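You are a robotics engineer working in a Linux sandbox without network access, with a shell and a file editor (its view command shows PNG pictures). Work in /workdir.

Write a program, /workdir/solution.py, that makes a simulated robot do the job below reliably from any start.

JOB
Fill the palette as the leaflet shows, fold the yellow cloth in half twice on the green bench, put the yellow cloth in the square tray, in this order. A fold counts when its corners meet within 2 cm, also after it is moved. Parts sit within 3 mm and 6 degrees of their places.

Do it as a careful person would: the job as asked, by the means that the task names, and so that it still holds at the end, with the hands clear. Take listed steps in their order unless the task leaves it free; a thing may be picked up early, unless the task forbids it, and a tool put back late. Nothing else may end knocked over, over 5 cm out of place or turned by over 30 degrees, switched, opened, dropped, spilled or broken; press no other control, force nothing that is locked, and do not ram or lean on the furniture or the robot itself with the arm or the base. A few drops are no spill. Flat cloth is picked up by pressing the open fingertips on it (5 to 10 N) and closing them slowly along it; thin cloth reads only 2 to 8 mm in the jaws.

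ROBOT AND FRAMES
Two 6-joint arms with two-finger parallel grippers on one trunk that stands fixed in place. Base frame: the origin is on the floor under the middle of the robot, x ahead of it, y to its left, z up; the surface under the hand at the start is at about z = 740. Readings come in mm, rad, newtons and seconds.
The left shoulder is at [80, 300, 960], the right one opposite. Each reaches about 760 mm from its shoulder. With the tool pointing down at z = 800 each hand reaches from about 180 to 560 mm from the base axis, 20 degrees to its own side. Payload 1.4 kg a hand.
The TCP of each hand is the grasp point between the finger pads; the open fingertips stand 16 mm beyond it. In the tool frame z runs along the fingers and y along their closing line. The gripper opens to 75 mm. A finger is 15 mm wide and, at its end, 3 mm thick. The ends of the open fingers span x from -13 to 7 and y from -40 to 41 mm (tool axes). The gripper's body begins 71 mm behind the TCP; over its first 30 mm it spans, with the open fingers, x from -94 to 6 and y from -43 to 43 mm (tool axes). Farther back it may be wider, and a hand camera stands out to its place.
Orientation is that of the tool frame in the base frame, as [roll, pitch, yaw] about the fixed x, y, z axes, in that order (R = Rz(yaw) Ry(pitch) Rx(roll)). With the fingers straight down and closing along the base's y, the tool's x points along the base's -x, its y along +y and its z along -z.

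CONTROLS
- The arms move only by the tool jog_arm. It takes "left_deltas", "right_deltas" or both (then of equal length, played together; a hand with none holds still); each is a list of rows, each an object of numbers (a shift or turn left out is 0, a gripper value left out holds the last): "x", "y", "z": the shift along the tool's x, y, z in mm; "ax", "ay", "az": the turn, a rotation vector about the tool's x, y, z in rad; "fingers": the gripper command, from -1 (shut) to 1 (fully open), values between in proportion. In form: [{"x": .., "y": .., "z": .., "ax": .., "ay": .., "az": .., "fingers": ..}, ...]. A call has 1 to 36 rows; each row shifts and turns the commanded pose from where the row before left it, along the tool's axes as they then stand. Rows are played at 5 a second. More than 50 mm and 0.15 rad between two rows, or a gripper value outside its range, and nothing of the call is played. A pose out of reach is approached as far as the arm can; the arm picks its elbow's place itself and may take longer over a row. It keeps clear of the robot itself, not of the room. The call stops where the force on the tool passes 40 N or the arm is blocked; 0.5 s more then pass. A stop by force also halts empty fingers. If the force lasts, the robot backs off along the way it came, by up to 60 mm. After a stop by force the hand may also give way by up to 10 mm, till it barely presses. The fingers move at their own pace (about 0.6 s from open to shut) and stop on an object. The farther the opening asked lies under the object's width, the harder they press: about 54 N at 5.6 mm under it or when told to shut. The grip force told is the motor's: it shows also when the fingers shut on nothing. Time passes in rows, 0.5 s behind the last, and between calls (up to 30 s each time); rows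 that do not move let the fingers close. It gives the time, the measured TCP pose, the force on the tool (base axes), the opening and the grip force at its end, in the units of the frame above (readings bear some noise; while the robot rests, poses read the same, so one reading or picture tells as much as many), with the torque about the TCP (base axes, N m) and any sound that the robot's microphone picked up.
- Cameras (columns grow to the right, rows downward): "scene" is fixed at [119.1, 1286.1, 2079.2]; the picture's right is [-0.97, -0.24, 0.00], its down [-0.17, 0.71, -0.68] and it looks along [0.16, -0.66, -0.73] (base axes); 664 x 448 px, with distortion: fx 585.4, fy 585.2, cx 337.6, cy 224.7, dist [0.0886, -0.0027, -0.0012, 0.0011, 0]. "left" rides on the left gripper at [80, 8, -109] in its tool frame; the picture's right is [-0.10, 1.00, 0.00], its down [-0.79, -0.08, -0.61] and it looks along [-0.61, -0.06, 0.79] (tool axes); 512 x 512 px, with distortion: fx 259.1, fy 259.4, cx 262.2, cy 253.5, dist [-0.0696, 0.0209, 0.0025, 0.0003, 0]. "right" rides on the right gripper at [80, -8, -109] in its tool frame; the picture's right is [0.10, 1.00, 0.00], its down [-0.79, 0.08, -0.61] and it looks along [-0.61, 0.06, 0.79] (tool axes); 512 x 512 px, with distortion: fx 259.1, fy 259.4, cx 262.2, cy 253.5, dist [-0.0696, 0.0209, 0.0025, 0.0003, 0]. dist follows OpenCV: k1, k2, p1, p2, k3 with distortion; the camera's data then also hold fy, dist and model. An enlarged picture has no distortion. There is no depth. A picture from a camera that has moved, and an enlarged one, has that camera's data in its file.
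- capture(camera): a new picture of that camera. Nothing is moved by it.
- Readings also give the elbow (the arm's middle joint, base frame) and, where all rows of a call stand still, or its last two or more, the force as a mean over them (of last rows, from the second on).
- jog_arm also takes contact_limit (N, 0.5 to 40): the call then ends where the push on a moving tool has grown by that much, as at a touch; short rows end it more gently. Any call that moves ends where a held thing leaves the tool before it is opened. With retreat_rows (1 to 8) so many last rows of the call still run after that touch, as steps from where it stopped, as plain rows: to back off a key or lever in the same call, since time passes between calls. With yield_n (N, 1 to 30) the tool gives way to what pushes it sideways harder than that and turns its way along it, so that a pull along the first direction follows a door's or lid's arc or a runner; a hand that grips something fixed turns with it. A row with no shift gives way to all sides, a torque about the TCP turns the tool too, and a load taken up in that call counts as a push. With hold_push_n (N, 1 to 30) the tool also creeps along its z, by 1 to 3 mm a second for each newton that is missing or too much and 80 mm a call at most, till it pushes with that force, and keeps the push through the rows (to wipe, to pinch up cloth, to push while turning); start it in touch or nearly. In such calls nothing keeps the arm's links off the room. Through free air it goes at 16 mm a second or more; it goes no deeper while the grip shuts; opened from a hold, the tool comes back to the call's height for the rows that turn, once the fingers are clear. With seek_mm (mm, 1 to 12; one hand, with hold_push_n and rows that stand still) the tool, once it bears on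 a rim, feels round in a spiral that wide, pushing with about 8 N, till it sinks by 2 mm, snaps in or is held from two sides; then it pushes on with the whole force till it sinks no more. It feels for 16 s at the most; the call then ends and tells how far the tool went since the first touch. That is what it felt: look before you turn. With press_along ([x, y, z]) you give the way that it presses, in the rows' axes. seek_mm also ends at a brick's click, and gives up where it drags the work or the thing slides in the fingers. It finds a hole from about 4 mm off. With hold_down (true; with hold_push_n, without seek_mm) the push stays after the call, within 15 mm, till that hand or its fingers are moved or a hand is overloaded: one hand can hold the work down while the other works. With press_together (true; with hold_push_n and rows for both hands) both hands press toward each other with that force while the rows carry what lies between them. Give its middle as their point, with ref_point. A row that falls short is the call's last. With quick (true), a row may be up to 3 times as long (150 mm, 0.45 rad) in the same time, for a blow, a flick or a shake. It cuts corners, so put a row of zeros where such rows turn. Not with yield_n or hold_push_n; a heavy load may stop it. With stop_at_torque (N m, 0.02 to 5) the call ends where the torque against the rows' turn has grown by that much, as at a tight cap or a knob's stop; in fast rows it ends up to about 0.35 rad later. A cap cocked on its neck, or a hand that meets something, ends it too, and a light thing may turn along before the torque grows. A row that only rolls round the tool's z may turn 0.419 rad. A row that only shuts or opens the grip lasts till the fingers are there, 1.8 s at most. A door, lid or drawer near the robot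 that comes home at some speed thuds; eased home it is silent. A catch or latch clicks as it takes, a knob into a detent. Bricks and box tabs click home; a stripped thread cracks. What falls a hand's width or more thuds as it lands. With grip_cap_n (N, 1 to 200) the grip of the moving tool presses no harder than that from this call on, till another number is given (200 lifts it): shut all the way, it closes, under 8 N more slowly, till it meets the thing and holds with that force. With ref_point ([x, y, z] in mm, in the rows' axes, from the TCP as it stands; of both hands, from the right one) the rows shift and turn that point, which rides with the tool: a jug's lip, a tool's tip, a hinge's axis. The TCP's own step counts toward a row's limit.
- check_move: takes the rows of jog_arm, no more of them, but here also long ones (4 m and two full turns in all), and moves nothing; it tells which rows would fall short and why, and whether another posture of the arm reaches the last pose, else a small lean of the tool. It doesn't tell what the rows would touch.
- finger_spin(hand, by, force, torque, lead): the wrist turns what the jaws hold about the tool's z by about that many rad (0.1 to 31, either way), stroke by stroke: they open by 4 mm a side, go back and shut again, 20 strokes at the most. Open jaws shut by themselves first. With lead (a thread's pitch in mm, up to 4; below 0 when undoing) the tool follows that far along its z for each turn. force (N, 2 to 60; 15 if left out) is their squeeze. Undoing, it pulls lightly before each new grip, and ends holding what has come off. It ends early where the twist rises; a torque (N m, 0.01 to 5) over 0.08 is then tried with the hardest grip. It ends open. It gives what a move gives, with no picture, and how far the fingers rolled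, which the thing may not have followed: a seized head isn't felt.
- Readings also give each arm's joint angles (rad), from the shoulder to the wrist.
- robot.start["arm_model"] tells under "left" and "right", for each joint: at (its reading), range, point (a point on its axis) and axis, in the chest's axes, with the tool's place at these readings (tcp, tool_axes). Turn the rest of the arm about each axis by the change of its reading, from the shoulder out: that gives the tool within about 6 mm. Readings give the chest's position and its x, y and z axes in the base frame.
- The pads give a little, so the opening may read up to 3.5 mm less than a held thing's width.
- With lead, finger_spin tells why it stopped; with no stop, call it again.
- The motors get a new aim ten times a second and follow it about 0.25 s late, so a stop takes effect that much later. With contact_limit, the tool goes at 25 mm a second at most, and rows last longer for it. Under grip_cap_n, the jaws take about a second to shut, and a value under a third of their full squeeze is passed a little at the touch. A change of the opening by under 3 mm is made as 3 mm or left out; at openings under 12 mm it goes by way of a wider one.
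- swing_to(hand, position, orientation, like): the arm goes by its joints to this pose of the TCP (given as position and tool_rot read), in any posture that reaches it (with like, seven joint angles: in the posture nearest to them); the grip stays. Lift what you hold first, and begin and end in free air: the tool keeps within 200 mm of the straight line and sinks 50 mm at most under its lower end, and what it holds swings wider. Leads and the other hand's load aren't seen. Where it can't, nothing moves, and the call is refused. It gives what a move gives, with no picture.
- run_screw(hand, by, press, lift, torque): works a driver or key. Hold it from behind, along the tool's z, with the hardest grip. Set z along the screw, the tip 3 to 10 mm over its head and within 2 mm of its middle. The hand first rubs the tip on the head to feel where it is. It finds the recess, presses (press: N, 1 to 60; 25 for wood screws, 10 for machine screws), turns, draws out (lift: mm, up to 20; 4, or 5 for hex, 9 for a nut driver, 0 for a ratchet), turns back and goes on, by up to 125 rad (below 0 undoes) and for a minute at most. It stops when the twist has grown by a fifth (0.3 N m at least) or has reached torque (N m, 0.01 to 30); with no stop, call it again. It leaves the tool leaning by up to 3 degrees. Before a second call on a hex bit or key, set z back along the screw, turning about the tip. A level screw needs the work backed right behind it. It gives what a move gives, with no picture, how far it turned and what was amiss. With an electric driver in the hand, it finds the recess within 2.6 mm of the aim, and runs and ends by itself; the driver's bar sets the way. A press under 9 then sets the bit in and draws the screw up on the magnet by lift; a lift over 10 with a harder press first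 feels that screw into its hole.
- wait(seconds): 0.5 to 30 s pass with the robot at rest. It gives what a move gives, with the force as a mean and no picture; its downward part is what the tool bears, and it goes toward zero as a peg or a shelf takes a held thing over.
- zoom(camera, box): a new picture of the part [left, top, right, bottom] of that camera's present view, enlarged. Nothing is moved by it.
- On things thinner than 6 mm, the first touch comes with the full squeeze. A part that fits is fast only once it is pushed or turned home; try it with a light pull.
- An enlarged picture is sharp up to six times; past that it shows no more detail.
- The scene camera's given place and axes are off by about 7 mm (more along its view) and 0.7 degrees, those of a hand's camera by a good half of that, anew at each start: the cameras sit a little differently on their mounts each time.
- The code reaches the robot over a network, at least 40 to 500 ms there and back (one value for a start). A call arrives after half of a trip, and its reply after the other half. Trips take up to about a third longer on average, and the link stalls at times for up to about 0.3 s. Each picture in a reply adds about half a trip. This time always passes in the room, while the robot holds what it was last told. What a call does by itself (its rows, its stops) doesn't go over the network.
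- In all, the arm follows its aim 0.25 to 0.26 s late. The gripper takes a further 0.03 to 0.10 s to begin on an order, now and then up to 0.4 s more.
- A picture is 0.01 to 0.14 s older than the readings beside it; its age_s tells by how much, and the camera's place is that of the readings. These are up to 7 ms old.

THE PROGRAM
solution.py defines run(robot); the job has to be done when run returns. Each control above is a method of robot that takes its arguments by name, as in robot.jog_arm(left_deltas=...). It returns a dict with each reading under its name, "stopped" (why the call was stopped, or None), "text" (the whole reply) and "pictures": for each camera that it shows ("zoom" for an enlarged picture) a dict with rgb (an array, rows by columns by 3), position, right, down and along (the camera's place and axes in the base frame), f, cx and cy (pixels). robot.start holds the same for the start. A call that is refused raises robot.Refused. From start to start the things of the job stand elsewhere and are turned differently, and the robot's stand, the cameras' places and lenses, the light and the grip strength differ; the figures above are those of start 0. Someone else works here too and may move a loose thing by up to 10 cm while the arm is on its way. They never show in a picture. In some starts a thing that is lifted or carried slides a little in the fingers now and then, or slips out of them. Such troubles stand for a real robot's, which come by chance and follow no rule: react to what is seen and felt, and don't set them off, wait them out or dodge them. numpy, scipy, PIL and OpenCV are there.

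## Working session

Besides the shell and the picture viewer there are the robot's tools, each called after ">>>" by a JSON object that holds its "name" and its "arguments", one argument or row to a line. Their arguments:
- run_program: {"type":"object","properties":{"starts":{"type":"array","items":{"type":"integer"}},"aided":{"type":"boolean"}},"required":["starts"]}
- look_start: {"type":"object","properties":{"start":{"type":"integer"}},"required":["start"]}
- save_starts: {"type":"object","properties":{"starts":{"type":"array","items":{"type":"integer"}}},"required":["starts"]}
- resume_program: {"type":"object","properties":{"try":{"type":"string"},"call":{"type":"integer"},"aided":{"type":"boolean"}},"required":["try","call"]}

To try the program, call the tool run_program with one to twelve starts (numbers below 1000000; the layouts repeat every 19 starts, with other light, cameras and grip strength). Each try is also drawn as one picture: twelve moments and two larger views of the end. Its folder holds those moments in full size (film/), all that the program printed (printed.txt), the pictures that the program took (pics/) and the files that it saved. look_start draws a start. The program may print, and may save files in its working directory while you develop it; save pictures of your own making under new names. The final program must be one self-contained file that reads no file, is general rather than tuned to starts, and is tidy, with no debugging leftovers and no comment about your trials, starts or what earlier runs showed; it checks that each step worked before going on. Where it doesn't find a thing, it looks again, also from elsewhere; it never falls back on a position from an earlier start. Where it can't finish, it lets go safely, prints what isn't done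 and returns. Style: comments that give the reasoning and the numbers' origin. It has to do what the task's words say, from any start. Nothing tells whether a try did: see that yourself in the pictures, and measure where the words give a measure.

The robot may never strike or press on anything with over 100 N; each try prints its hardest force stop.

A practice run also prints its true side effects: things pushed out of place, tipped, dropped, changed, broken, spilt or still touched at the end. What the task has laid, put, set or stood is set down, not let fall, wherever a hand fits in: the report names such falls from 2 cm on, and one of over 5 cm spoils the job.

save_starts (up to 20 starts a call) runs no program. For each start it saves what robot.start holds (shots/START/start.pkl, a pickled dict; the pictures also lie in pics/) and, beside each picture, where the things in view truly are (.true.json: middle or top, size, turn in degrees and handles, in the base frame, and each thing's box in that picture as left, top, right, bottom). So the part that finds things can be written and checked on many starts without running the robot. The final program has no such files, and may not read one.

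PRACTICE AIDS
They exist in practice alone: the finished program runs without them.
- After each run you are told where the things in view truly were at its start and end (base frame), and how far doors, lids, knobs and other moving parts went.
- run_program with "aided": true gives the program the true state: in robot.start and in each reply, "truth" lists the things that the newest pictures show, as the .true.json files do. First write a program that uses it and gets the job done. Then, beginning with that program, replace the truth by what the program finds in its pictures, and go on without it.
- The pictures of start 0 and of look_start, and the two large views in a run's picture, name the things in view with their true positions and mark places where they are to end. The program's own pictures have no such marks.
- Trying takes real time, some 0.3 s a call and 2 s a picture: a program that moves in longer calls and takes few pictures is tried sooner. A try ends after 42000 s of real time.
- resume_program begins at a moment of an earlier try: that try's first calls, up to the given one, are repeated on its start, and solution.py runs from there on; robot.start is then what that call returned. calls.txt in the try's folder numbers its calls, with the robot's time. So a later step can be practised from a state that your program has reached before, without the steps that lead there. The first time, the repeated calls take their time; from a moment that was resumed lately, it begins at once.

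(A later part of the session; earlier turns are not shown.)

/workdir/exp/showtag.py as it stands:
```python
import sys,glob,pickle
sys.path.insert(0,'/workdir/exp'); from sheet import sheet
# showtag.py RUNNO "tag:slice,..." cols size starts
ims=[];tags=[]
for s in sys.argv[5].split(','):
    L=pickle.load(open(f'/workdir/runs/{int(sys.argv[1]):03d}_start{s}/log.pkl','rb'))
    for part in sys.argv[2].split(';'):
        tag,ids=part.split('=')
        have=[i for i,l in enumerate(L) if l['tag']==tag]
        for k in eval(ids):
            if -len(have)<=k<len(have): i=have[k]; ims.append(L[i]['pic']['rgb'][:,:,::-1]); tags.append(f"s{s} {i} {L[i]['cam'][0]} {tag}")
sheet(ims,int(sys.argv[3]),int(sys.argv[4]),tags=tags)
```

```bash
cd /workdir && cat src/50_tray.py && cat src/60_clothsee.py && sed -n 1,94p src/35_bench.py
```

```text
# ------------------------------------------------------------------ the tray

TRAY_HALF, TRAY_WALL = 110.0, 6.0
TRAY_FLOOR, TRAY_TOP = BENCH + 5, BENCH + 30


def find_tray(views):
    """The tray's pose at the height of its floor, turned by less than 45 degrees."""
    def shape(x, y):
        out = np.maximum(abs(x), abs(y)) - TRAY_HALF
        band, around = (out > -18) & (out < 0), (out >= 0) & (out < 18)
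        return band / band.sum() - around / around.sum()

    # Upright walls stand where the pictures show wood both at their foot and at their top.
    grid = Bench.grid
    wood, other = np.zeros((2,) + grid.shape)
    for view in views:
        green, wooden, _ = materials(view)
        wood += view.from_above(wooden, grid, TRAY_TOP)
        other += np.maximum(view.from_above(green, grid, BENCH), view.from_above(green, grid, TRAY_TOP))
    score, T = match_shape(np.clip(wood, 0, 1) * np.clip(1 - other, 0, 1), grid, shape, 185, np.arange(-45, 45, 1.5) * DEG)
    if score < 0.55:
        raise Disturbed("the tray is nowhere to be seen")
    return shifted(T, UP * TRAY_FLOOR)


def slide_tray(rig, bench, tray, goal):
    """Takes the tray by its right wall, and slides it along the bench to another pose: sideways first, then in or out."""
    arm = rig.right
    wall = at_height(apply(tray, [0, TRAY_WALL / 2 - TRAY_HALF, 0]), TRAY_TOP - 14)
    moves = [T @ inverse(tray) for T in (shifted(goal, [tray[0, 3] - goal[0, 3], 0, 0]), goal)]
    ways = [(cost, T) for cost, T in stances(bench, arm, wall, heading(tray[:3, 1]))
            if all(bench.allows(arm, move @ T, BENCH + 25, 0.04) for move in moves)]
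    if not ways:
        raise Disturbed("the hand can't get at the tray")
    T = min(ways, key=lambda way: way[0])[1]
    rig.move(arm, above(arm), above(arm, BENCH + 90, T), shifted(T, UP * 30), opening=26)
    rig.settle({arm: shifted(T, UP * 30)}, 2, 2)
    rig.move(arm, T, step=10)
    rig.fingers([arm], 0)
    held = 2 < arm.width < 10
    if held:
        rig.move(arm, *[move @ T for move in moves], step=15)
    rig.fingers([arm], 22)
    rig.move(arm, shifted(arm.pose, UP * 30), above(arm), step=25)
    if not held:
        raise Disturbed("the jaws didn't close on the tray")


# ------------------------------------------------------------------ seeing the cloth

SIDE = 308.0           # of the square cloth, measured on pictures of it spread out
CLOTH_TOP = BENCH + 1.5


class Tip:
    """A point of the cloth's outline in one picture, as it would lie if it were flat on the bench."""

    def __init__(self, view, one, other):
        """`one` and `other` are the outline's points on its two sides, from the tip outward."""
        lines = []
        for side in (one[3:], other[3:]):
            middle = side.mean(0)
            along = np.linalg.svd(side - middle)[2][0]
            lines.append((middle, along * np.sign(along @ (side[-1] - side[0]))))
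        (a, self.first), (b, self.second) = lines
        meet = a + self.first * np.linalg.lstsq(np.column_stack([self.first, -self.second]), b - a, rcond=None)[0][0]
        self.blunt = norm(meet - one[0])
        self.bent = max(np.std(np.cross(side - middle, along)[:, 2]) for side, (middle, along) in zip((one[3:], other[3:]), lines))
        self.point = meet if self.blunt < 3 else one[0]
        self.inward = unit(self.first + self.second)
        self.angle = np.arccos(np.clip(self.first @ self.second, -1, 1))
        self.view = view
        # A real corner that lies flat is square, straight to 0.25 mm and sharp to 1.5 mm; the end of a fold is rounder.
        self.doubt = (abs(self.angle - np.pi / 2) / (35 * DEG) + max(0, self.bent - 0.25) / 0.5 + max(0, self.blunt - 1.5) / 1.5)


def tips_in(view, reach=22):
    """The pointed parts of the cloth's outline, each judged by `reach` mm on both sides."""
    yellow = cv2.morphologyEx(materials(view)[2].astype(np.uint8), cv2.MORPH_OPEN, np.ones((2, 2), np.uint8))
    clear = cv2.erode(view.clear_of_hand().astype(np.uint8), np.ones((5, 5), np.uint8), borderValue=0)
    tips = []
    for contour in cv2.findContours(yellow, cv2.RETR_EXTERNAL, cv2.CHAIN_APPROX_NONE)[0]:
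        if cv2.contourArea(contour) < 1000:
            continue
        pixels = ndimage.gaussian_filter1d(contour[:, 0].astype(float), 1.0, axis=0, mode="wrap")
        points = view.on_plane(pixels, CLOTH_TOP)
        run = np.r_[0, np.cumsum(norm(np.diff(points, axis=0)))]
        steps = np.arange(0, run[-1], 1.0)
        free = np.interp(steps, run, sample(clear, pixels)) > 0.99
        points = np.column_stack([np.interp(steps, run, column) for column in points.T])
        sense = np.sign(np.cross(points, np.roll(points, -1, axis=0))[:, 2].sum())
        turn = 0
        for span in (reach // 3, reach):
            back, ahead = points - np.roll(points, span, axis=0), np.roll(points, -span, axis=0) - points
            turn = turn + sense * np.arctan2(np.cross(back, ahead)[:, 2], (back * ahead).sum(1)) / 2
        peaks = (turn == ndimage.maximum_filter1d(turn, reach, mode="wrap")) & (turn > 45 * DEG)
        for index in np.flatnonzero(peaks & ndimage.minimum_filter1d(free, reach + 1, mode="wrap")):
            sides = [(index + way * np.arange(reach)) % len(points) for way in (-1, 1)]
            tips.append(Tip(view, *(points[side[free[side]]] for side in sides)))
    return tips


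def crossing(sightings):
    """Where the rays (view, point on the bench) meet, and by how much they miss that place."""
    across = [np.eye(3) - np.outer(ray, ray) for ray in (unit(point - view.pose[:3, 3]) for view, point in sightings)]
    points = [point for _, point in sightings]
    lowest = 0.003 * np.outer(UP, UP)  # a lone ray ends on the bench
    meet = np.linalg.solve(sum(across) + lowest, sum(A @ point for A, point in zip(across, points)) + lowest @ points[0])
    return meet, max(norm(A @ (meet - point)) for A, point in zip(across, points))


class Corner:
    """Where the rays to some tips meet, and how doubtful it is that a real corner lies flat there."""

    def __init__(self, tips):
        self.point, self.miss = crossing([(tip.view, tip.point) for tip in tips])
        self.height = self.point[2] - CLOTH_TOP
        self.inward = unit(sum(tip.inward for tip in tips))
        lone = len({tip.view.arm for tip in tips}) == 1
        self.doubt = np.median([tip.doubt for tip in tips]) + max(0, self.height - 6) / 15 + 0.7 * lone
        self.point[2] = BENCH


class End:
    """A place to take the cloth by: a `flat` corner, or else something pointed. Its merit tells how likely a corner is in it."""

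    def __init__(self, point, inward, merit, flat=False, height=0.0):
        self.point, self.inward, self.merit, self.flat, self.height = point, inward, merit, flat, max(height, 0)


class Cloth:
    """The cloth as pictures from several places show it."""

    grid = Grid((100, -600), (800, 600), 2.0)

    def __init__(self, views):
        grid = self.grid
        yellow, other = np.zeros((2,) + grid.shape)
        for view in views:
            mask = ndimage.binary_fill_holes(materials(view)[2])
            yellow += view.from_above(mask, grid, CLOTH_TOP)
            other += view.from_above(view.clear_of_hand(4) & ~mask, grid, CLOTH_TOP)
        self.mask = ndimage.binary_fill_holes(largest_part(ndimage.binary_opening(yellow > other + 0.4, iterations=2)))
        self.points = grid.points(BENCH)[self.mask]
        self.area = len(self.points) * grid.cell ** 2
        if self.area < 4000:
            raise Disturbed("the cloth is nowhere to be seen")
        self.middle = self.points.mean(0)
        self.whole = (yellow + other)[ndimage.binary_dilation(self.mask, iterations=2)].min() > 0.3
        to_cloth = depth_inside(~self.mask, grid.cell)
        tips = sorted((tip for view in views for tip in tips_in(view) if grid.sample(to_cloth, tip.point[None])[0] < 25), key=lambda tip: tip.doubt)
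        self.corners = []
        while tips:
            same = [tips.pop(0)]
            for tip in sorted(tips, key=lambda tip: norm(tip.point - same[0].point)):
                joined = Corner(same + [tip])
                if all(tip.view is not each.view for each in same) and tip.inward @ same[0].inward > 0.6 and joined.miss < 5 and -12 < joined.height < 50:
                    same.append(tip)
                    tips.remove(tip)
            if all(norm(Corner(same).point - corner.point) > 12 for corner in self.corners):
                self.corners.append(Corner(same))

    def frame(self):
        """The corners of the smallest rectangle round the cloth: near right, far right, far left, near left."""
        box = np.array([at_height(xy, BENCH) for xy in cv2.boxPoints(cv2.minAreaRect(self.points[:, :2].astype(np.float32)))])
        return np.array(sorted(box, key=lambda corner: heading(corner - box.mean(0))))

    def lies_as(self, length, width):
        """Whether the outline fills a rectangle of about that size; the round of a fold adds some millimetres."""
        frame = self.frame()
        sides = np.sort(norm(frame[:2] - frame[1:3]))
        return np.abs(sides - [width + 5, length + 5]).max() < 25 and self.area > 0.8 * sides.prod()

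    def corner_near(self, point, within):
        return min((corner for corner in self.corners if norm(corner.point - point) < within), key=lambda corner: corner.doubt, default=None)

    def ends(self):
        """Flat corners, the narrow lobes that the corners of a heap roll up into, and what else is pointed."""
        grid, places, ends = self.grid, self.grid.points(BENCH), []
        # A disc of 30 mm radius that is moved about in the outline gets within 13 mm of a square corner.
        core = depth_inside(self.mask, grid.cell) > 30
        beyond = (depth_inside(~core, grid.cell) - 30) * self.mask
        labels, count = ndimage.label(beyond > 4)
        for cell in ndimage.maximum_position(beyond, labels, range(1, count + 1)):
            if beyond[cell] > 15 and core.any():
                point = places[cell]
                last = places[(labels == labels[cell]) & (beyond > beyond[cell] - 15)].mean(0)
                inward = unit(min(places[core], key=lambda place: norm(place - last)) - last)
                ends.append(End(last + inward * ((point - last) @ inward), inward, min(beyond[cell], 45) / 30))
        for corner in self.corners:
            wedge = corner.point + 55 * np.array([level(heading(corner.inward) + turn) for turn in (-0.5, 0, 0.5)])
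            flat = corner.doubt < 2 and grid.sample(self.mask, wedge).min() > 0.5
            merit = np.interp(corner.doubt, [0.6, 2, 6], [1.5, 0.6, 0.2]) if flat else np.interp(corner.doubt, [2, 6], [0.5, 0.2])
            rivals = [end for end in ends if norm(end.point - corner.point) < 35]
            if all(end.merit < merit for end in rivals):
                ends = [end for end in ends if end not in rivals] + [End(corner.point, corner.inward, merit, flat, corner.height)]
        return ends


def see_cloth(rig, middle):
    """Both hands look down on the cloth, on its near part and on its far part."""
    draw_back(rig)
    for _ in range(3):
        views = []
        for x in np.clip(middle[0] + np.array([-105, 10]), [255, 300], [400, 470]):
            places = {arm: np.array([x, np.clip(middle[1], -130, 130) + arm.side * 150, 1000]) for arm in rig.arms}
            rig.move_both({arm: [leaning(arm, place, 0.0)] for arm, place in places.items()}, opening=JAW)
            views += [rig.look(arm, middle, 470) for arm in rig.arms]
        cloth = Cloth(views)
        if cloth.whole and norm(cloth.middle - middle) < 110:
            break
        middle = cloth.middle
    return cloth


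def yellow_near(view, point, reach):
    """The places level with a point, and within a reach of it, at which a picture shows the nearest piece of cloth."""
    grid, z = Grid(point - reach, point + reach, 0.6), max(point[2], CLOTH_TOP)
    places = grid.points(z)
    distance = norm(places - point)
    yellow = ndimage.binary_opening(view.from_above(materials(view)[2], grid, z) > 0.5, iterations=2) & (distance < reach)
    labels, _ = ndimage.label(yellow)
    return places[yellow & (labels == labels.flat[np.where(yellow, distance, np.inf).argmin()])]


def outermost(view, point, outward, reach, band=np.inf):
    """The cloth's last point along a direction, near a point and within a band about the line through it; or None."""
    places = yellow_near(view, point, reach)
    places = places[abs((places - point) @ np.cross(UP, outward)) < band]
    if len(places) < 50:
        return None
    along = places @ outward
    last = places[along > along.max() - 0.7].mean(0)
    return last if norm(last - point) < reach - 4 else None


# ------------------------------------------------------------------ the bench

# Under white light the bench has a hue of 85 to 110 degrees and a saturation near 0.18; board
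# and tray have 30 to 35 and 0.4 to 0.55, the cloth 37 to 50 (60 in a glare) and 0.6 or more.
TIPS = np.array([1.0, 0.0, 16.0])  # the middle of the fingertips' ends, in tool axes


def hue_and_saturation(colour):
    hsv = cv2.cvtColor(np.asarray(colour, np.float32).reshape(-1, 1, 3), cv2.COLOR_RGB2HSV).reshape(np.shape(colour))
    return hsv[..., 0], hsv[..., 1]


def materials(view):
    """Masks of the bench's green, of wood and of the cloth's yellow."""
    hue, saturation = hue_and_saturation(blur(view.colour, 0.7))
    clear = view.clear_of_hand()
    green = (hue > 62) & (hue < 135) & (saturation > 0.085) & (saturation < 0.32)
    yellow = (hue < 64) & (saturation > np.interp(hue, [33, 38, 50], [1.0, 0.55, 0.38]))
    wood = (hue > 27) & (hue < 42) & (saturation > 0.25) & (saturation < 0.66) & ~yellow
    return green & clear, wood & clear, yellow & clear


def depth_inside(mask, cell):
    """How far (mm) each cell of a mask lies from its edge."""
    return cv2.distanceTransform(mask.astype(np.uint8), cv2.DIST_L2, cv2.DIST_MASK_PRECISE) * cell


def largest_part(mask):
    labels, count = ndimage.label(mask)
    return labels == np.bincount(labels.ravel(), minlength=2)[1:].argmax() + 1


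def on_tips(point, R):
    """The TCP pose that puts the fingertips at a point."""
    return pose(point - R @ TIPS, R)


def tips_of(T):
    return apply(T, TIPS)


class Bench:
    """Maps of the bench, from pictures that both hands take from high above it."""

    grid = Grid((100, -600), (860, 760), 3.0)

    def __init__(self, views, palette):
        self.views, grid = views, self.grid
        votes = np.zeros((5,) + grid.shape)
        for view in views:
            green, wood, yellow = materials(view)
            # At half a pan's height, a cell is free air if bench or board shows behind it.
            for index, (mask, height) in enumerate([(green, 0), (wood, 9), (yellow, 5), (green | wood, 14), (view.clear_of_hand(), 14)]):
                votes[index] += view.from_above(mask, grid, BENCH + height)
        green, self.wood, yellow, free = votes[:4] > 0.5 * np.maximum(votes[4], 1)
        self.bare = ndimage.binary_opening(votes[0] > 0.5, iterations=2)
        self.cloth = largest_part(ndimage.binary_opening(yellow, iterations=2))
        self.to_cloth = depth_inside(~self.cloth, grid.cell)
        points = grid.points(PALETTE_TOP)
        local = apply(inverse(palette), points)
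        self.palette = within(local[..., 0], local[..., 1], np.add(PALETTE_HALF, 4))
        x, y = points[..., 0], points[..., 1]
        self.near = np.percentile(np.where(green, x, np.inf).min(1)[green.any(1)], 30)
        self.right_end = np.percentile(np.where(green, y, np.inf).min(0)[green.any(0)], 30)
        # All else that stands there is either large, as the leaflet and the shelves are, or may be a pan.
        standing = ~free & ~self.palette & (self.to_cloth > 6)
        solid = depth_inside(depth_inside(~standing, grid.cell) < 7, grid.cell) > 40
        self.large = depth_inside(~solid, grid.cell) < 36
        self.small = standing & ~self.large & (x > self.near)
        self.far = ndimage.minimum_filter1d(np.where(self.large & (x > 450), x, x.max()).min(1), 11)

    def has_room(self, points):
        """Whether points are clear of what stands at the back; the leaflet leans back by 0.73 mm a mm."""
        far = np.interp(points[:, 1], self.grid.low[1] + np.arange(len(self.far)) * self.grid.cell, self.far)
        return np.all(points[:, 0] < far + 0.6 * (points[:, 2] - BENCH))

    def allows(self, arm, T, floor=BENCH + 30, margin=0.05, opening=JAW):
        """Whether the arm reaches T, with the hand's body above `floor` and all of the hand in free room."""
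        body = apply(T, hand_points(opening)[4:])
        return body[:, 2].min() > floor and hand_is_clear(arm, T, BENCH - 25, margin, opening) and self.has_room(body)


def survey(rig, palette):
    """Looks over the whole bench with both hands, near to far, and parks them."""
    views = []
    rig.move_both({arm: [above(arm)] for arm in rig.arms}, opening=JAW)
    for x, z, lean in ((250, 1020, 0.0), (380, 1000, 0.15), (460, 1020, 0.42)):
        rig.move_both({arm: [pose([x, y, z], hand_down(0, lean))] for arm, y in zip(rig.arms, (330, -180))})
        views += [rig.look(arm) for arm in rig.arms]
    rig.move(rig.right, parked(rig.right))
    return Bench(views, palette)
```

```bash
cd /workdir && cat exp/t5.py exp/gap.py; sed -n 60,150p src/10_base.py; grep -n "def hand_is_clear" -A32 src/30_calib.py
```

```text
"kinematic dry run of plan v4 with hand-to-hand clearance: t5.py RUN:START[:y[:turn]] ..."
import sys,os,re; sys.path.insert(0,'/workdir/exp'); from fake import *
from scipy.spatial import cKDTree
import itertools
def surf(P,n=7):
    P=np.array(P,float); out=[]
    from scipy.spatial import ConvexHull
    for t in ConvexHull(P).simplices:
        a,b,c=P[t]; m=int(max(np.linalg.norm(a-b),np.linalg.norm(a-c),np.linalg.norm(c-b))/n)+2
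        out+=[a+(b-a)*i/m+(c-a)*j/m for i in range(m+1) for j in range(m+1-i)]
    return np.unique(np.round(np.array(out)/4)*4,axis=0)
box=lambda x,y,z:list(itertools.product(x,y,z))
for arg in sys.argv[1:]:
    run_,n,*rest=arg.split(':'); n=int(n)
    os.makedirs(f'/tmp/f/099_start{n}',exist_ok=True); os.chdir(f'/tmp/f/099_start{n}'); os.system('rm -f *')
    G={}; exec(compile(open('/workdir/solution.py').read(),'solution.py','exec'),G); globals().update({k:v for k,v in G.items() if k not in('G','n')})
    fk=Fake(n,G); rig,pal=setup(fk); fk.rig=rig; LIMIT[:]=[1e5,100,1e5]; Lf,R=rig.arms
    BODY=np.vstack([surf(box((-94,10),(-43,43),(-68,-101))),surf(box((-95,10),(-52,52),(-101,-170))),surf(box((10,100),(-30,30),(-92,-135))),surf(box((-95,5),(-45,45),(-170,-280)))]); FP=np.vstack([surf(f) for f in FINGER])
    worst={}
    def watch():
        P=[apply(a.true_of(fk.T[a.name]),np.vstack([BODY]+[(FP+[0,fk.w[a.name]/2,0])*[1,s,1] for s in (-1,1)])) for a in rig.arms]
        w=norm(apply(fk.T['left'],-WRIST_TO_TCP)-apply(fk.T['right'],-WRIST_TO_TCP))
        d=cKDTree(P[0]).query(P[1],distance_upper_bound=99)[0].min() if w<400 else 99
        if d<int(os.environ.get('SHOW',0)) and d<worst.get('gap',(99,))[0]-1 and os.environ.get('V'):
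            dd,ii=cKDTree(P[0]).query(P[1]); j=dd.argmin(); print('     ',rig.robot.calls,round(d),[(tips_of(a.true_of(fk.T[a.name])).round(),apply(inverse(a.true_of(fk.T[a.name])),p).round()) for a,p in zip(rig.arms,(P[0][ii[j]],P[1][j]))])
        for k,v in (('gap',d),('wrist',w),('x',min(p[p[:,2]<850,0].min(initial=999) for p in P))):
            if v<worst.get(k,(1e9,))[0]: worst[k]=(round(min(v,999)),rig.robot.calls)
    fk.watch=watch
    L=pickle.load(open(f'/workdir/runs/{run_}_start{n}/log.pkl','rb'))
    def mk(l):
        a=getattr(rig,l['cam']); r,w=a.read,a.width; a.read=l['read']; a.width=l['width']; v=View(l['pic'],a); a.read,a.width=r,w; return v
    txt=open(f'/workdir/runs/{run_}_start{n}/notes.txt').read(); ns=list(map(int,re.findall(r' log (\d+) t',txt))); TRUTH.update(L[ns[0]-1]['truth'])
    F=Folder(rig,pal); B=Bench([mk(l) for l in L[:6]],pal)
    def attempt(name,f):
        t=fk.t; worst.clear()
        try: f(); print('  ',name,'ok',round(fk.t-t),worst)
        except Exception as e:
            print('  ',name,repr(e),[(x.name,x.lineno) for x in traceback.extract_tb(e.__traceback__)][2:])
    G['survey']=lambda *a:B; st=G['slide_tray']
    def st2(r,b,t,g): o=fk.shut; fk.shut=6; st(r,b,t,g); fk.shut=o; G['find_tray']=lambda v:g
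    G['slide_tray']=st2
    attempt('room',F.make_room); print(n,F.place,F.tray_home[:3,3],F.tray[:3,3],round(F.bench.near),round(B.right_end),B.far[np.searchsorted(B.grid.low[1]+np.arange(len(B.far))*3,[-450,-350,-250,-100,0,100])])
    if rest: F.place[1]=float(rest[0])
    turn=float(rest[1]) if len(rest)>1 else 0
    F.cloth=Cloth([mk(l) for l in L[ns[0]-4:ns[0]]])
    def true(C): TRUTH['yellow cloth']=dict(TRUTH['yellow cloth'],own_corners=np.array(C).tolist())
    sq=lambda m,hx,hy,a=0:np.array([m+rot_z(a)@[x*hx,y*hy,0] for x,y in ((-1,-1),(1,-1),(1,1),(-1,1))])
    G['outermost']=lambda v,p,*a:p
    if not rest:
        attempt('clear',lambda:dev_clear(F))
        fk.poly=np.array([at_height(p,740) for p in F.cloth.grid.place(max(cv2.findContours(F.cloth.mask.astype('u1'),0,2)[0],key=len)[:,0])])
        holds,way=F.pairs()[0]
        Hold.moved_by=lambda s,v:np.zeros(3)
        attempt('take',lambda:F.take(holds)); attempt('lay',lambda:F.lay_out(F.hang(330),1)); attempt('lay-',lambda:F.lay_out(130,-1))
        fk.poly=sq(F.place-[15,0,0],152,152,.1); true(fk.poly[[3,0,1,2]]+[[0,0,0],[0,0,0],[0,0,9],[0,0,9]])
        def f1():
            F.cloth=see_cloth(rig,F.place); F.cloth.corner_near=lambda p,w:TrueCorner(p,F.place); print(F.spread()); rig.move_both({a:[above(a,BENCH+80)] for a in rig.arms}); [inspect(F,a,F.corners[a],level(np.pi-a.side*np.pi/4)) for a in rig.arms]
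        for arm,Lg in ((Lf,250),(Lf,195),(R,250),(R,195)):
            def pl():
                P=sq(F.place,152,152,0); P[[0,1] if arm is Lf else [2,3],1]+=arm.side*(304-Lg); fk.poly=P; true(P); F.cloth=see_cloth(rig,F.place); F.cloth.area=1e5
                F.cloth.corner_near=lambda p,w:TrueCorner(p,p+level(-arm.side*np.pi/4)) if (p[1]-P[:,1].mean())*arm.side>0 else None
                class T_: doubt=0; inward=level(arm.side*np.pi/4)
                ti=G['tips_in']; pe=F.peel
                def fake_tips(v): T_.point=at_height(tips_of(arm.pose),BENCH)-[20,arm.side*float(os.environ.get('S',205)),0]; return [T_]
                G['tips_in']=fake_tips; F.peel=lambda a,l:pe(a,Lg); F.holds={}
                try: F.far_next=True; assert F.take_edge(); F.lay_out(F.hang(F.hem),-1)
                finally: G['tips_in']=ti; del F.peel
            attempt(f'peel {arm.name} {Lg}',pl)
        fk.poly=sq(F.place-[15,0,0],152,152,.1)
        attempt('fold1',f1); os.system('grep -h -e pinch -e half -e tips notes.txt | cut -c1-150')
    fk.poly=sq(at_height([F.hem+77+float(os.environ.get('DX',0)),F.place[1]],740),78,154,turn); true(fk.poly[[3,0,0,3]]); fk.shut=4; IDX[:]=[0,1,2,3]
    os.system('rm -f notes.txt')
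    if not rest: attempt('unfold',lambda:(see(F,F.place-[70,0,0]),F.unfold()))
    attempt('fold2',lambda:(see(F,F.place-[70,0,0]),F.fold_again()))
    fk.poly=sq(at_height([F.hem+77,F.place[1]+77],740),78,78,turn); fk.shut=8; true(fk.poly[[3,3,3,3]])
    if not rest: attempt('pat',lambda:(rig.move(R,above(R),parked(R)),inspect(F,Lf,stack(),level(0.75*np.pi))))
    attempt('smooth',lambda:F.smooth(Lf,fk.poly[3],level(0.75*np.pi)))
    attempt('tray',lambda:(see(F,F.place+[-70,70,0]),F.put_in_tray()))
    sys.stdout.flush(); os.system(r"grep -h PLOUGH notes.txt | sed 's/.*PLOUGH \(.\).*lean \([^[]*\).*/\1 \2/' | tr '\n' ' '; echo")
    attempt('intray',lambda:(rig.move(R,parked(R)),inspect(F,Lf,F.tray[:3,3]+[-70,70,0],level(0.75*np.pi)),rig.move(Lf,above(Lf),parked(Lf))))
    fk.shut=6; attempt('home',lambda:st(rig,B,F.tray,F.tray_home))
exec(open('exp/off.py').read())
from scipy.spatial import cKDTree, ConvexHull
import itertools
def surf(P,n=7):
    P=np.array(P,float); out=[]
    for t in ConvexHull(P).simplices:
        a,b,c=P[t]; m=int(max(np.linalg.norm(a-b),np.linalg.norm(a-c),np.linalg.norm(c-b))/n)+2
        out+=[a+(b-a)*i/m+(c-a)*j/m for i in range(m+1) for j in range(m+1-i)]
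    return np.unique(np.round(np.array(out)/4)*4,axis=0)
box=lambda x,y,z:list(itertools.product(x,y,z))
BODY=np.vstack([surf(box((-94,10),(-43,43),(-68,-101))),surf(box((-95,10),(-52,52),(-101,-170))),surf(box((10,100),(-30,30),(-92,-135))),surf(box((-95,5),(-45,45),(-170,-280)))]); FP=np.vstack([surf(f) for f in FINGER])
def pts(T,w): return apply(T,np.vstack([BODY]+[(FP+[0,w/2,0])*[1,s,1] for s in (-1,1)]))
def gap(A,B,wa=0,wb=0): return round(cKDTree(pts(A,wa)).query(pts(B,wb),distance_upper_bound=60)[0].min().clip(0,60)), round(norm(apply(A,-WRIST_TO_TCP)-apply(B,-WRIST_TO_TCP)))
Lf,R=Arm('left',_st),Arm('right',_st)
Y=np.array([0,1.,0])
def side(p,pitch,lean,yaw=0): return pitched(on_tips(np.array(p,float),hand_down(yaw,lean)),level(yaw+np.pi/2),pitch)
def shifted(T, by):
    return pose(T[:3, 3] + by, T[:3, :3])


def norm(v):
    return np.linalg.norm(v, axis=-1)


def unit(v):
    v = np.asarray(v, float)
    return v / np.maximum(norm(v), 1e-9)[..., None]


def heading(v):
    return np.arctan2(v[1], v[0])


def level(angle):
    """The level unit vector with that heading."""
    return np.array([np.cos(angle), np.sin(angle), 0.0])


def wrap(angle):
    return (angle + np.pi) % (2 * np.pi) - np.pi


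def at_height(xy, z):
    return np.array([xy[0], xy[1], z], float)


def hand_down(yaw, lean=0.0, toward=None):
    """Fingers down with the camera looking along `yaw`, then leant so that they point `toward` a heading."""
    toward = yaw if toward is None else toward
    return rot_z(toward) @ rot_y(-lean) @ rot_z(yaw - toward) @ rot_y(np.pi)


# ------------------------------------------------------------------ the arms

# Link lengths of robot.start["arm_model"], brought to zero angles. Joints: base yaw, three
# parallel pitches, wrist yaw, roll. The left arm is the mirror image of the right one.
UPPER_ARM, FOREARM, WRIST, SHOULDER_OUT = 264.0, np.array([-60.0, 0, 245.0]), 74.0, 20.0
WRIST_TO_TCP = np.array([44.0, 0, 166.3])
# The joints' ranges. The arm is straight at an elbow angle of 0.24 rad; near that it jitters and may flip.
JOINT_LOW = np.array([-2.5, -1.53, 0.45, -1.53, -1.53, -2.05])
JOINT_HIGH = np.array([2.5, 2.05, 3.05, 1.53, 1.53, 2.05])
ROW_MM, ROW_RAD, CALL_ROWS = 45.0, 0.135, 36  # just inside the limits of jog_arm
ROW_JOINT = 0.16  # what a joint follows in one row without falling behind
STIFFNESS = np.array([80, 80, 80, 10, 10, 10.0])  # N m/rad, from the torque that is read for a joint's lag
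JAW = 75.0
# What the calibration expects of an arm (see Arm.set_errors), and the spread about it.
USUAL_ERRORS = np.r_[np.zeros(6), np.array([0.3, 0.1, 0.9]) * DEG, np.zeros(9)]
ERROR_SPREAD = np.r_[np.array([0.7, 0.6, 0.6, 2.0, 2.0, 3.0, 0.3, 0.3, 0.3]) * DEG,
                     np.full(3, 4.0), np.full(3, 0.4 * DEG), np.full(3, 4.0)]


def hand_points(opening):
    """Outermost points of a hand (tool axes): four of the fingertips, then finger roots, camera and wrist motors."""
    tip, root = opening / 2 + 2.5, max(43, opening / 2 + 30)
    return np.array([[x, side * y, z] for x, y, z in
                     [(6, tip, 16), (-4, tip, 16), (10, root, -68), (-94, root, -68), (98, 22, -95), (98, 22, -130),
                      (-95, 45, -170), (5, 45, -170), (-95, 45, -280), (5, 45, -280)] for side in (-1, 1)], float)


class Arm:
    """Kinematics of one arm, and the map between the poses that are read and the true ones."""

    def __init__(self, name, start):
        self.name = name
        self.side = 1 if name == "left" else -1
        self.base = np.array([60.0, 300.0 * self.side, 960.0])
        self.update(start)
        self.aim = self.read                # the commanded pose, in the terms of the readings
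        self.opening = self.width           # the commanded opening
        self.given_mount = inverse(self.read) @ camera_pose(start["pictures"][name])
        self.white_balance = np.ones(3, np.float32)
        self.set_errors(USUAL_ERRORS)
        self.lens = View(start["pictures"][name], self)

    def update(self, reply):
        turn = Rotation.from_euler("xyz", reply[self.name + "_tool_rot"]).as_matrix()
        self.read = pose(reply[self.name + "_position"], turn)
        self.width = reply[self.name + "_gripper_width"]
        self.force = np.array(reply[self.name + "_ft_force"])

    def set_errors(self, errors):
        """Six joint zero errors, three sags, the camera's shift and turn, and the TCP's error amid its work space."""
        self.errors = errors
        middle = self.joints(pose(self.base + [330, 0, -160], hand_down(0)))
        self.offset = errors[15:18] + (self.forward(middle) - self.forward(middle + self.bend(middle)))[:3, 3]
        self.mount = pose(self.given_mount[:3, 3] + errors[9:12], rot(errors[12:15]) @ self.given_mount[:3, :3])

106:def hand_is_clear(arm, T, floor, margin=0.08, opening=JAW):
107-    """Whether the arm reaches T with all of the hand above `floor` and clear of the robot's chest plate."""
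108-    hand = hand_points(opening)
109-    x, _, z = apply(T, hand).T
110-    # The plate reaches to x = 130. Below z = 850 the robot keeps its hands, as it reads them, beyond x = 159.
111-    if z.min() < floor or np.any((z < 1100) & (x < 140)) or arm.slack(T) < margin:
112-        return False
113-    return not np.any((z < 862) & (apply(arm.read_of(T), hand)[:, 0] < 162))
114-
115-
116-def camera_on(arm, R, target, distance, ray=(0.0, -0.42)):
117-    """The TCP pose, turned as R, whose camera has `target` at that distance along a ray (x, y at depth 1)."""
118-    return pose(target - R @ apply(arm.mount, unit([*ray, 1]) * distance), R)
119-
120-
121-def calibration_poses(arm, palette, count):
122-    """Poses that see all the palette and, together, tell most about the arm's errors."""
123-    rng = np.random.default_rng(0)
124-    errors, candidates = arm.errors, []
125-    toward_palette = heading(palette[:3, 3] - arm.base)
126-    for _ in range(4000):
127-        R = hand_down(toward_palette + rng.uniform(-1.7, 1.7), rng.uniform(0, 0.9), rng.uniform(-np.pi, np.pi))
128-        T = camera_on(arm, R, palette[:3, 3], rng.uniform(220, 400), (rng.uniform(-0.5, 0.5), rng.uniform(-0.6, -0.35)))
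129-        seen = apply(inverse(T @ arm.mount) @ palette, PALETTE_CORNERS)
130-        rays = seen[:, :2] / seen[:, 2:]
131-        steep = unit(apply(T, arm.mount[:3, 3]) - palette[:3, 3])[2] > 0.6
132-        if (steep and np.abs(rays).max() < 0.92 and rays[:, 1].max() < -0.16 and hand_is_clear(arm, T, BENCH + 100, 0.15)
133-                and apply(T, hand_points(JAW))[:, 0].max() < palette[0, 3] + 300):
134-            read = arm.forward(arm.motors_for(T))
135-            seen_as = inverse(arm.true_of(read) @ arm.mount) @ palette
136-            slopes = []
137-            for change in np.diag(ERROR_SPREAD) * 0.01:
138-                arm.set_errors(errors + change)
```

```bash
cd /workdir && python3 exp/showtag.py 051 "tray=range(0,9)" 5 380 14 && echo ok
```

```text
ok
```

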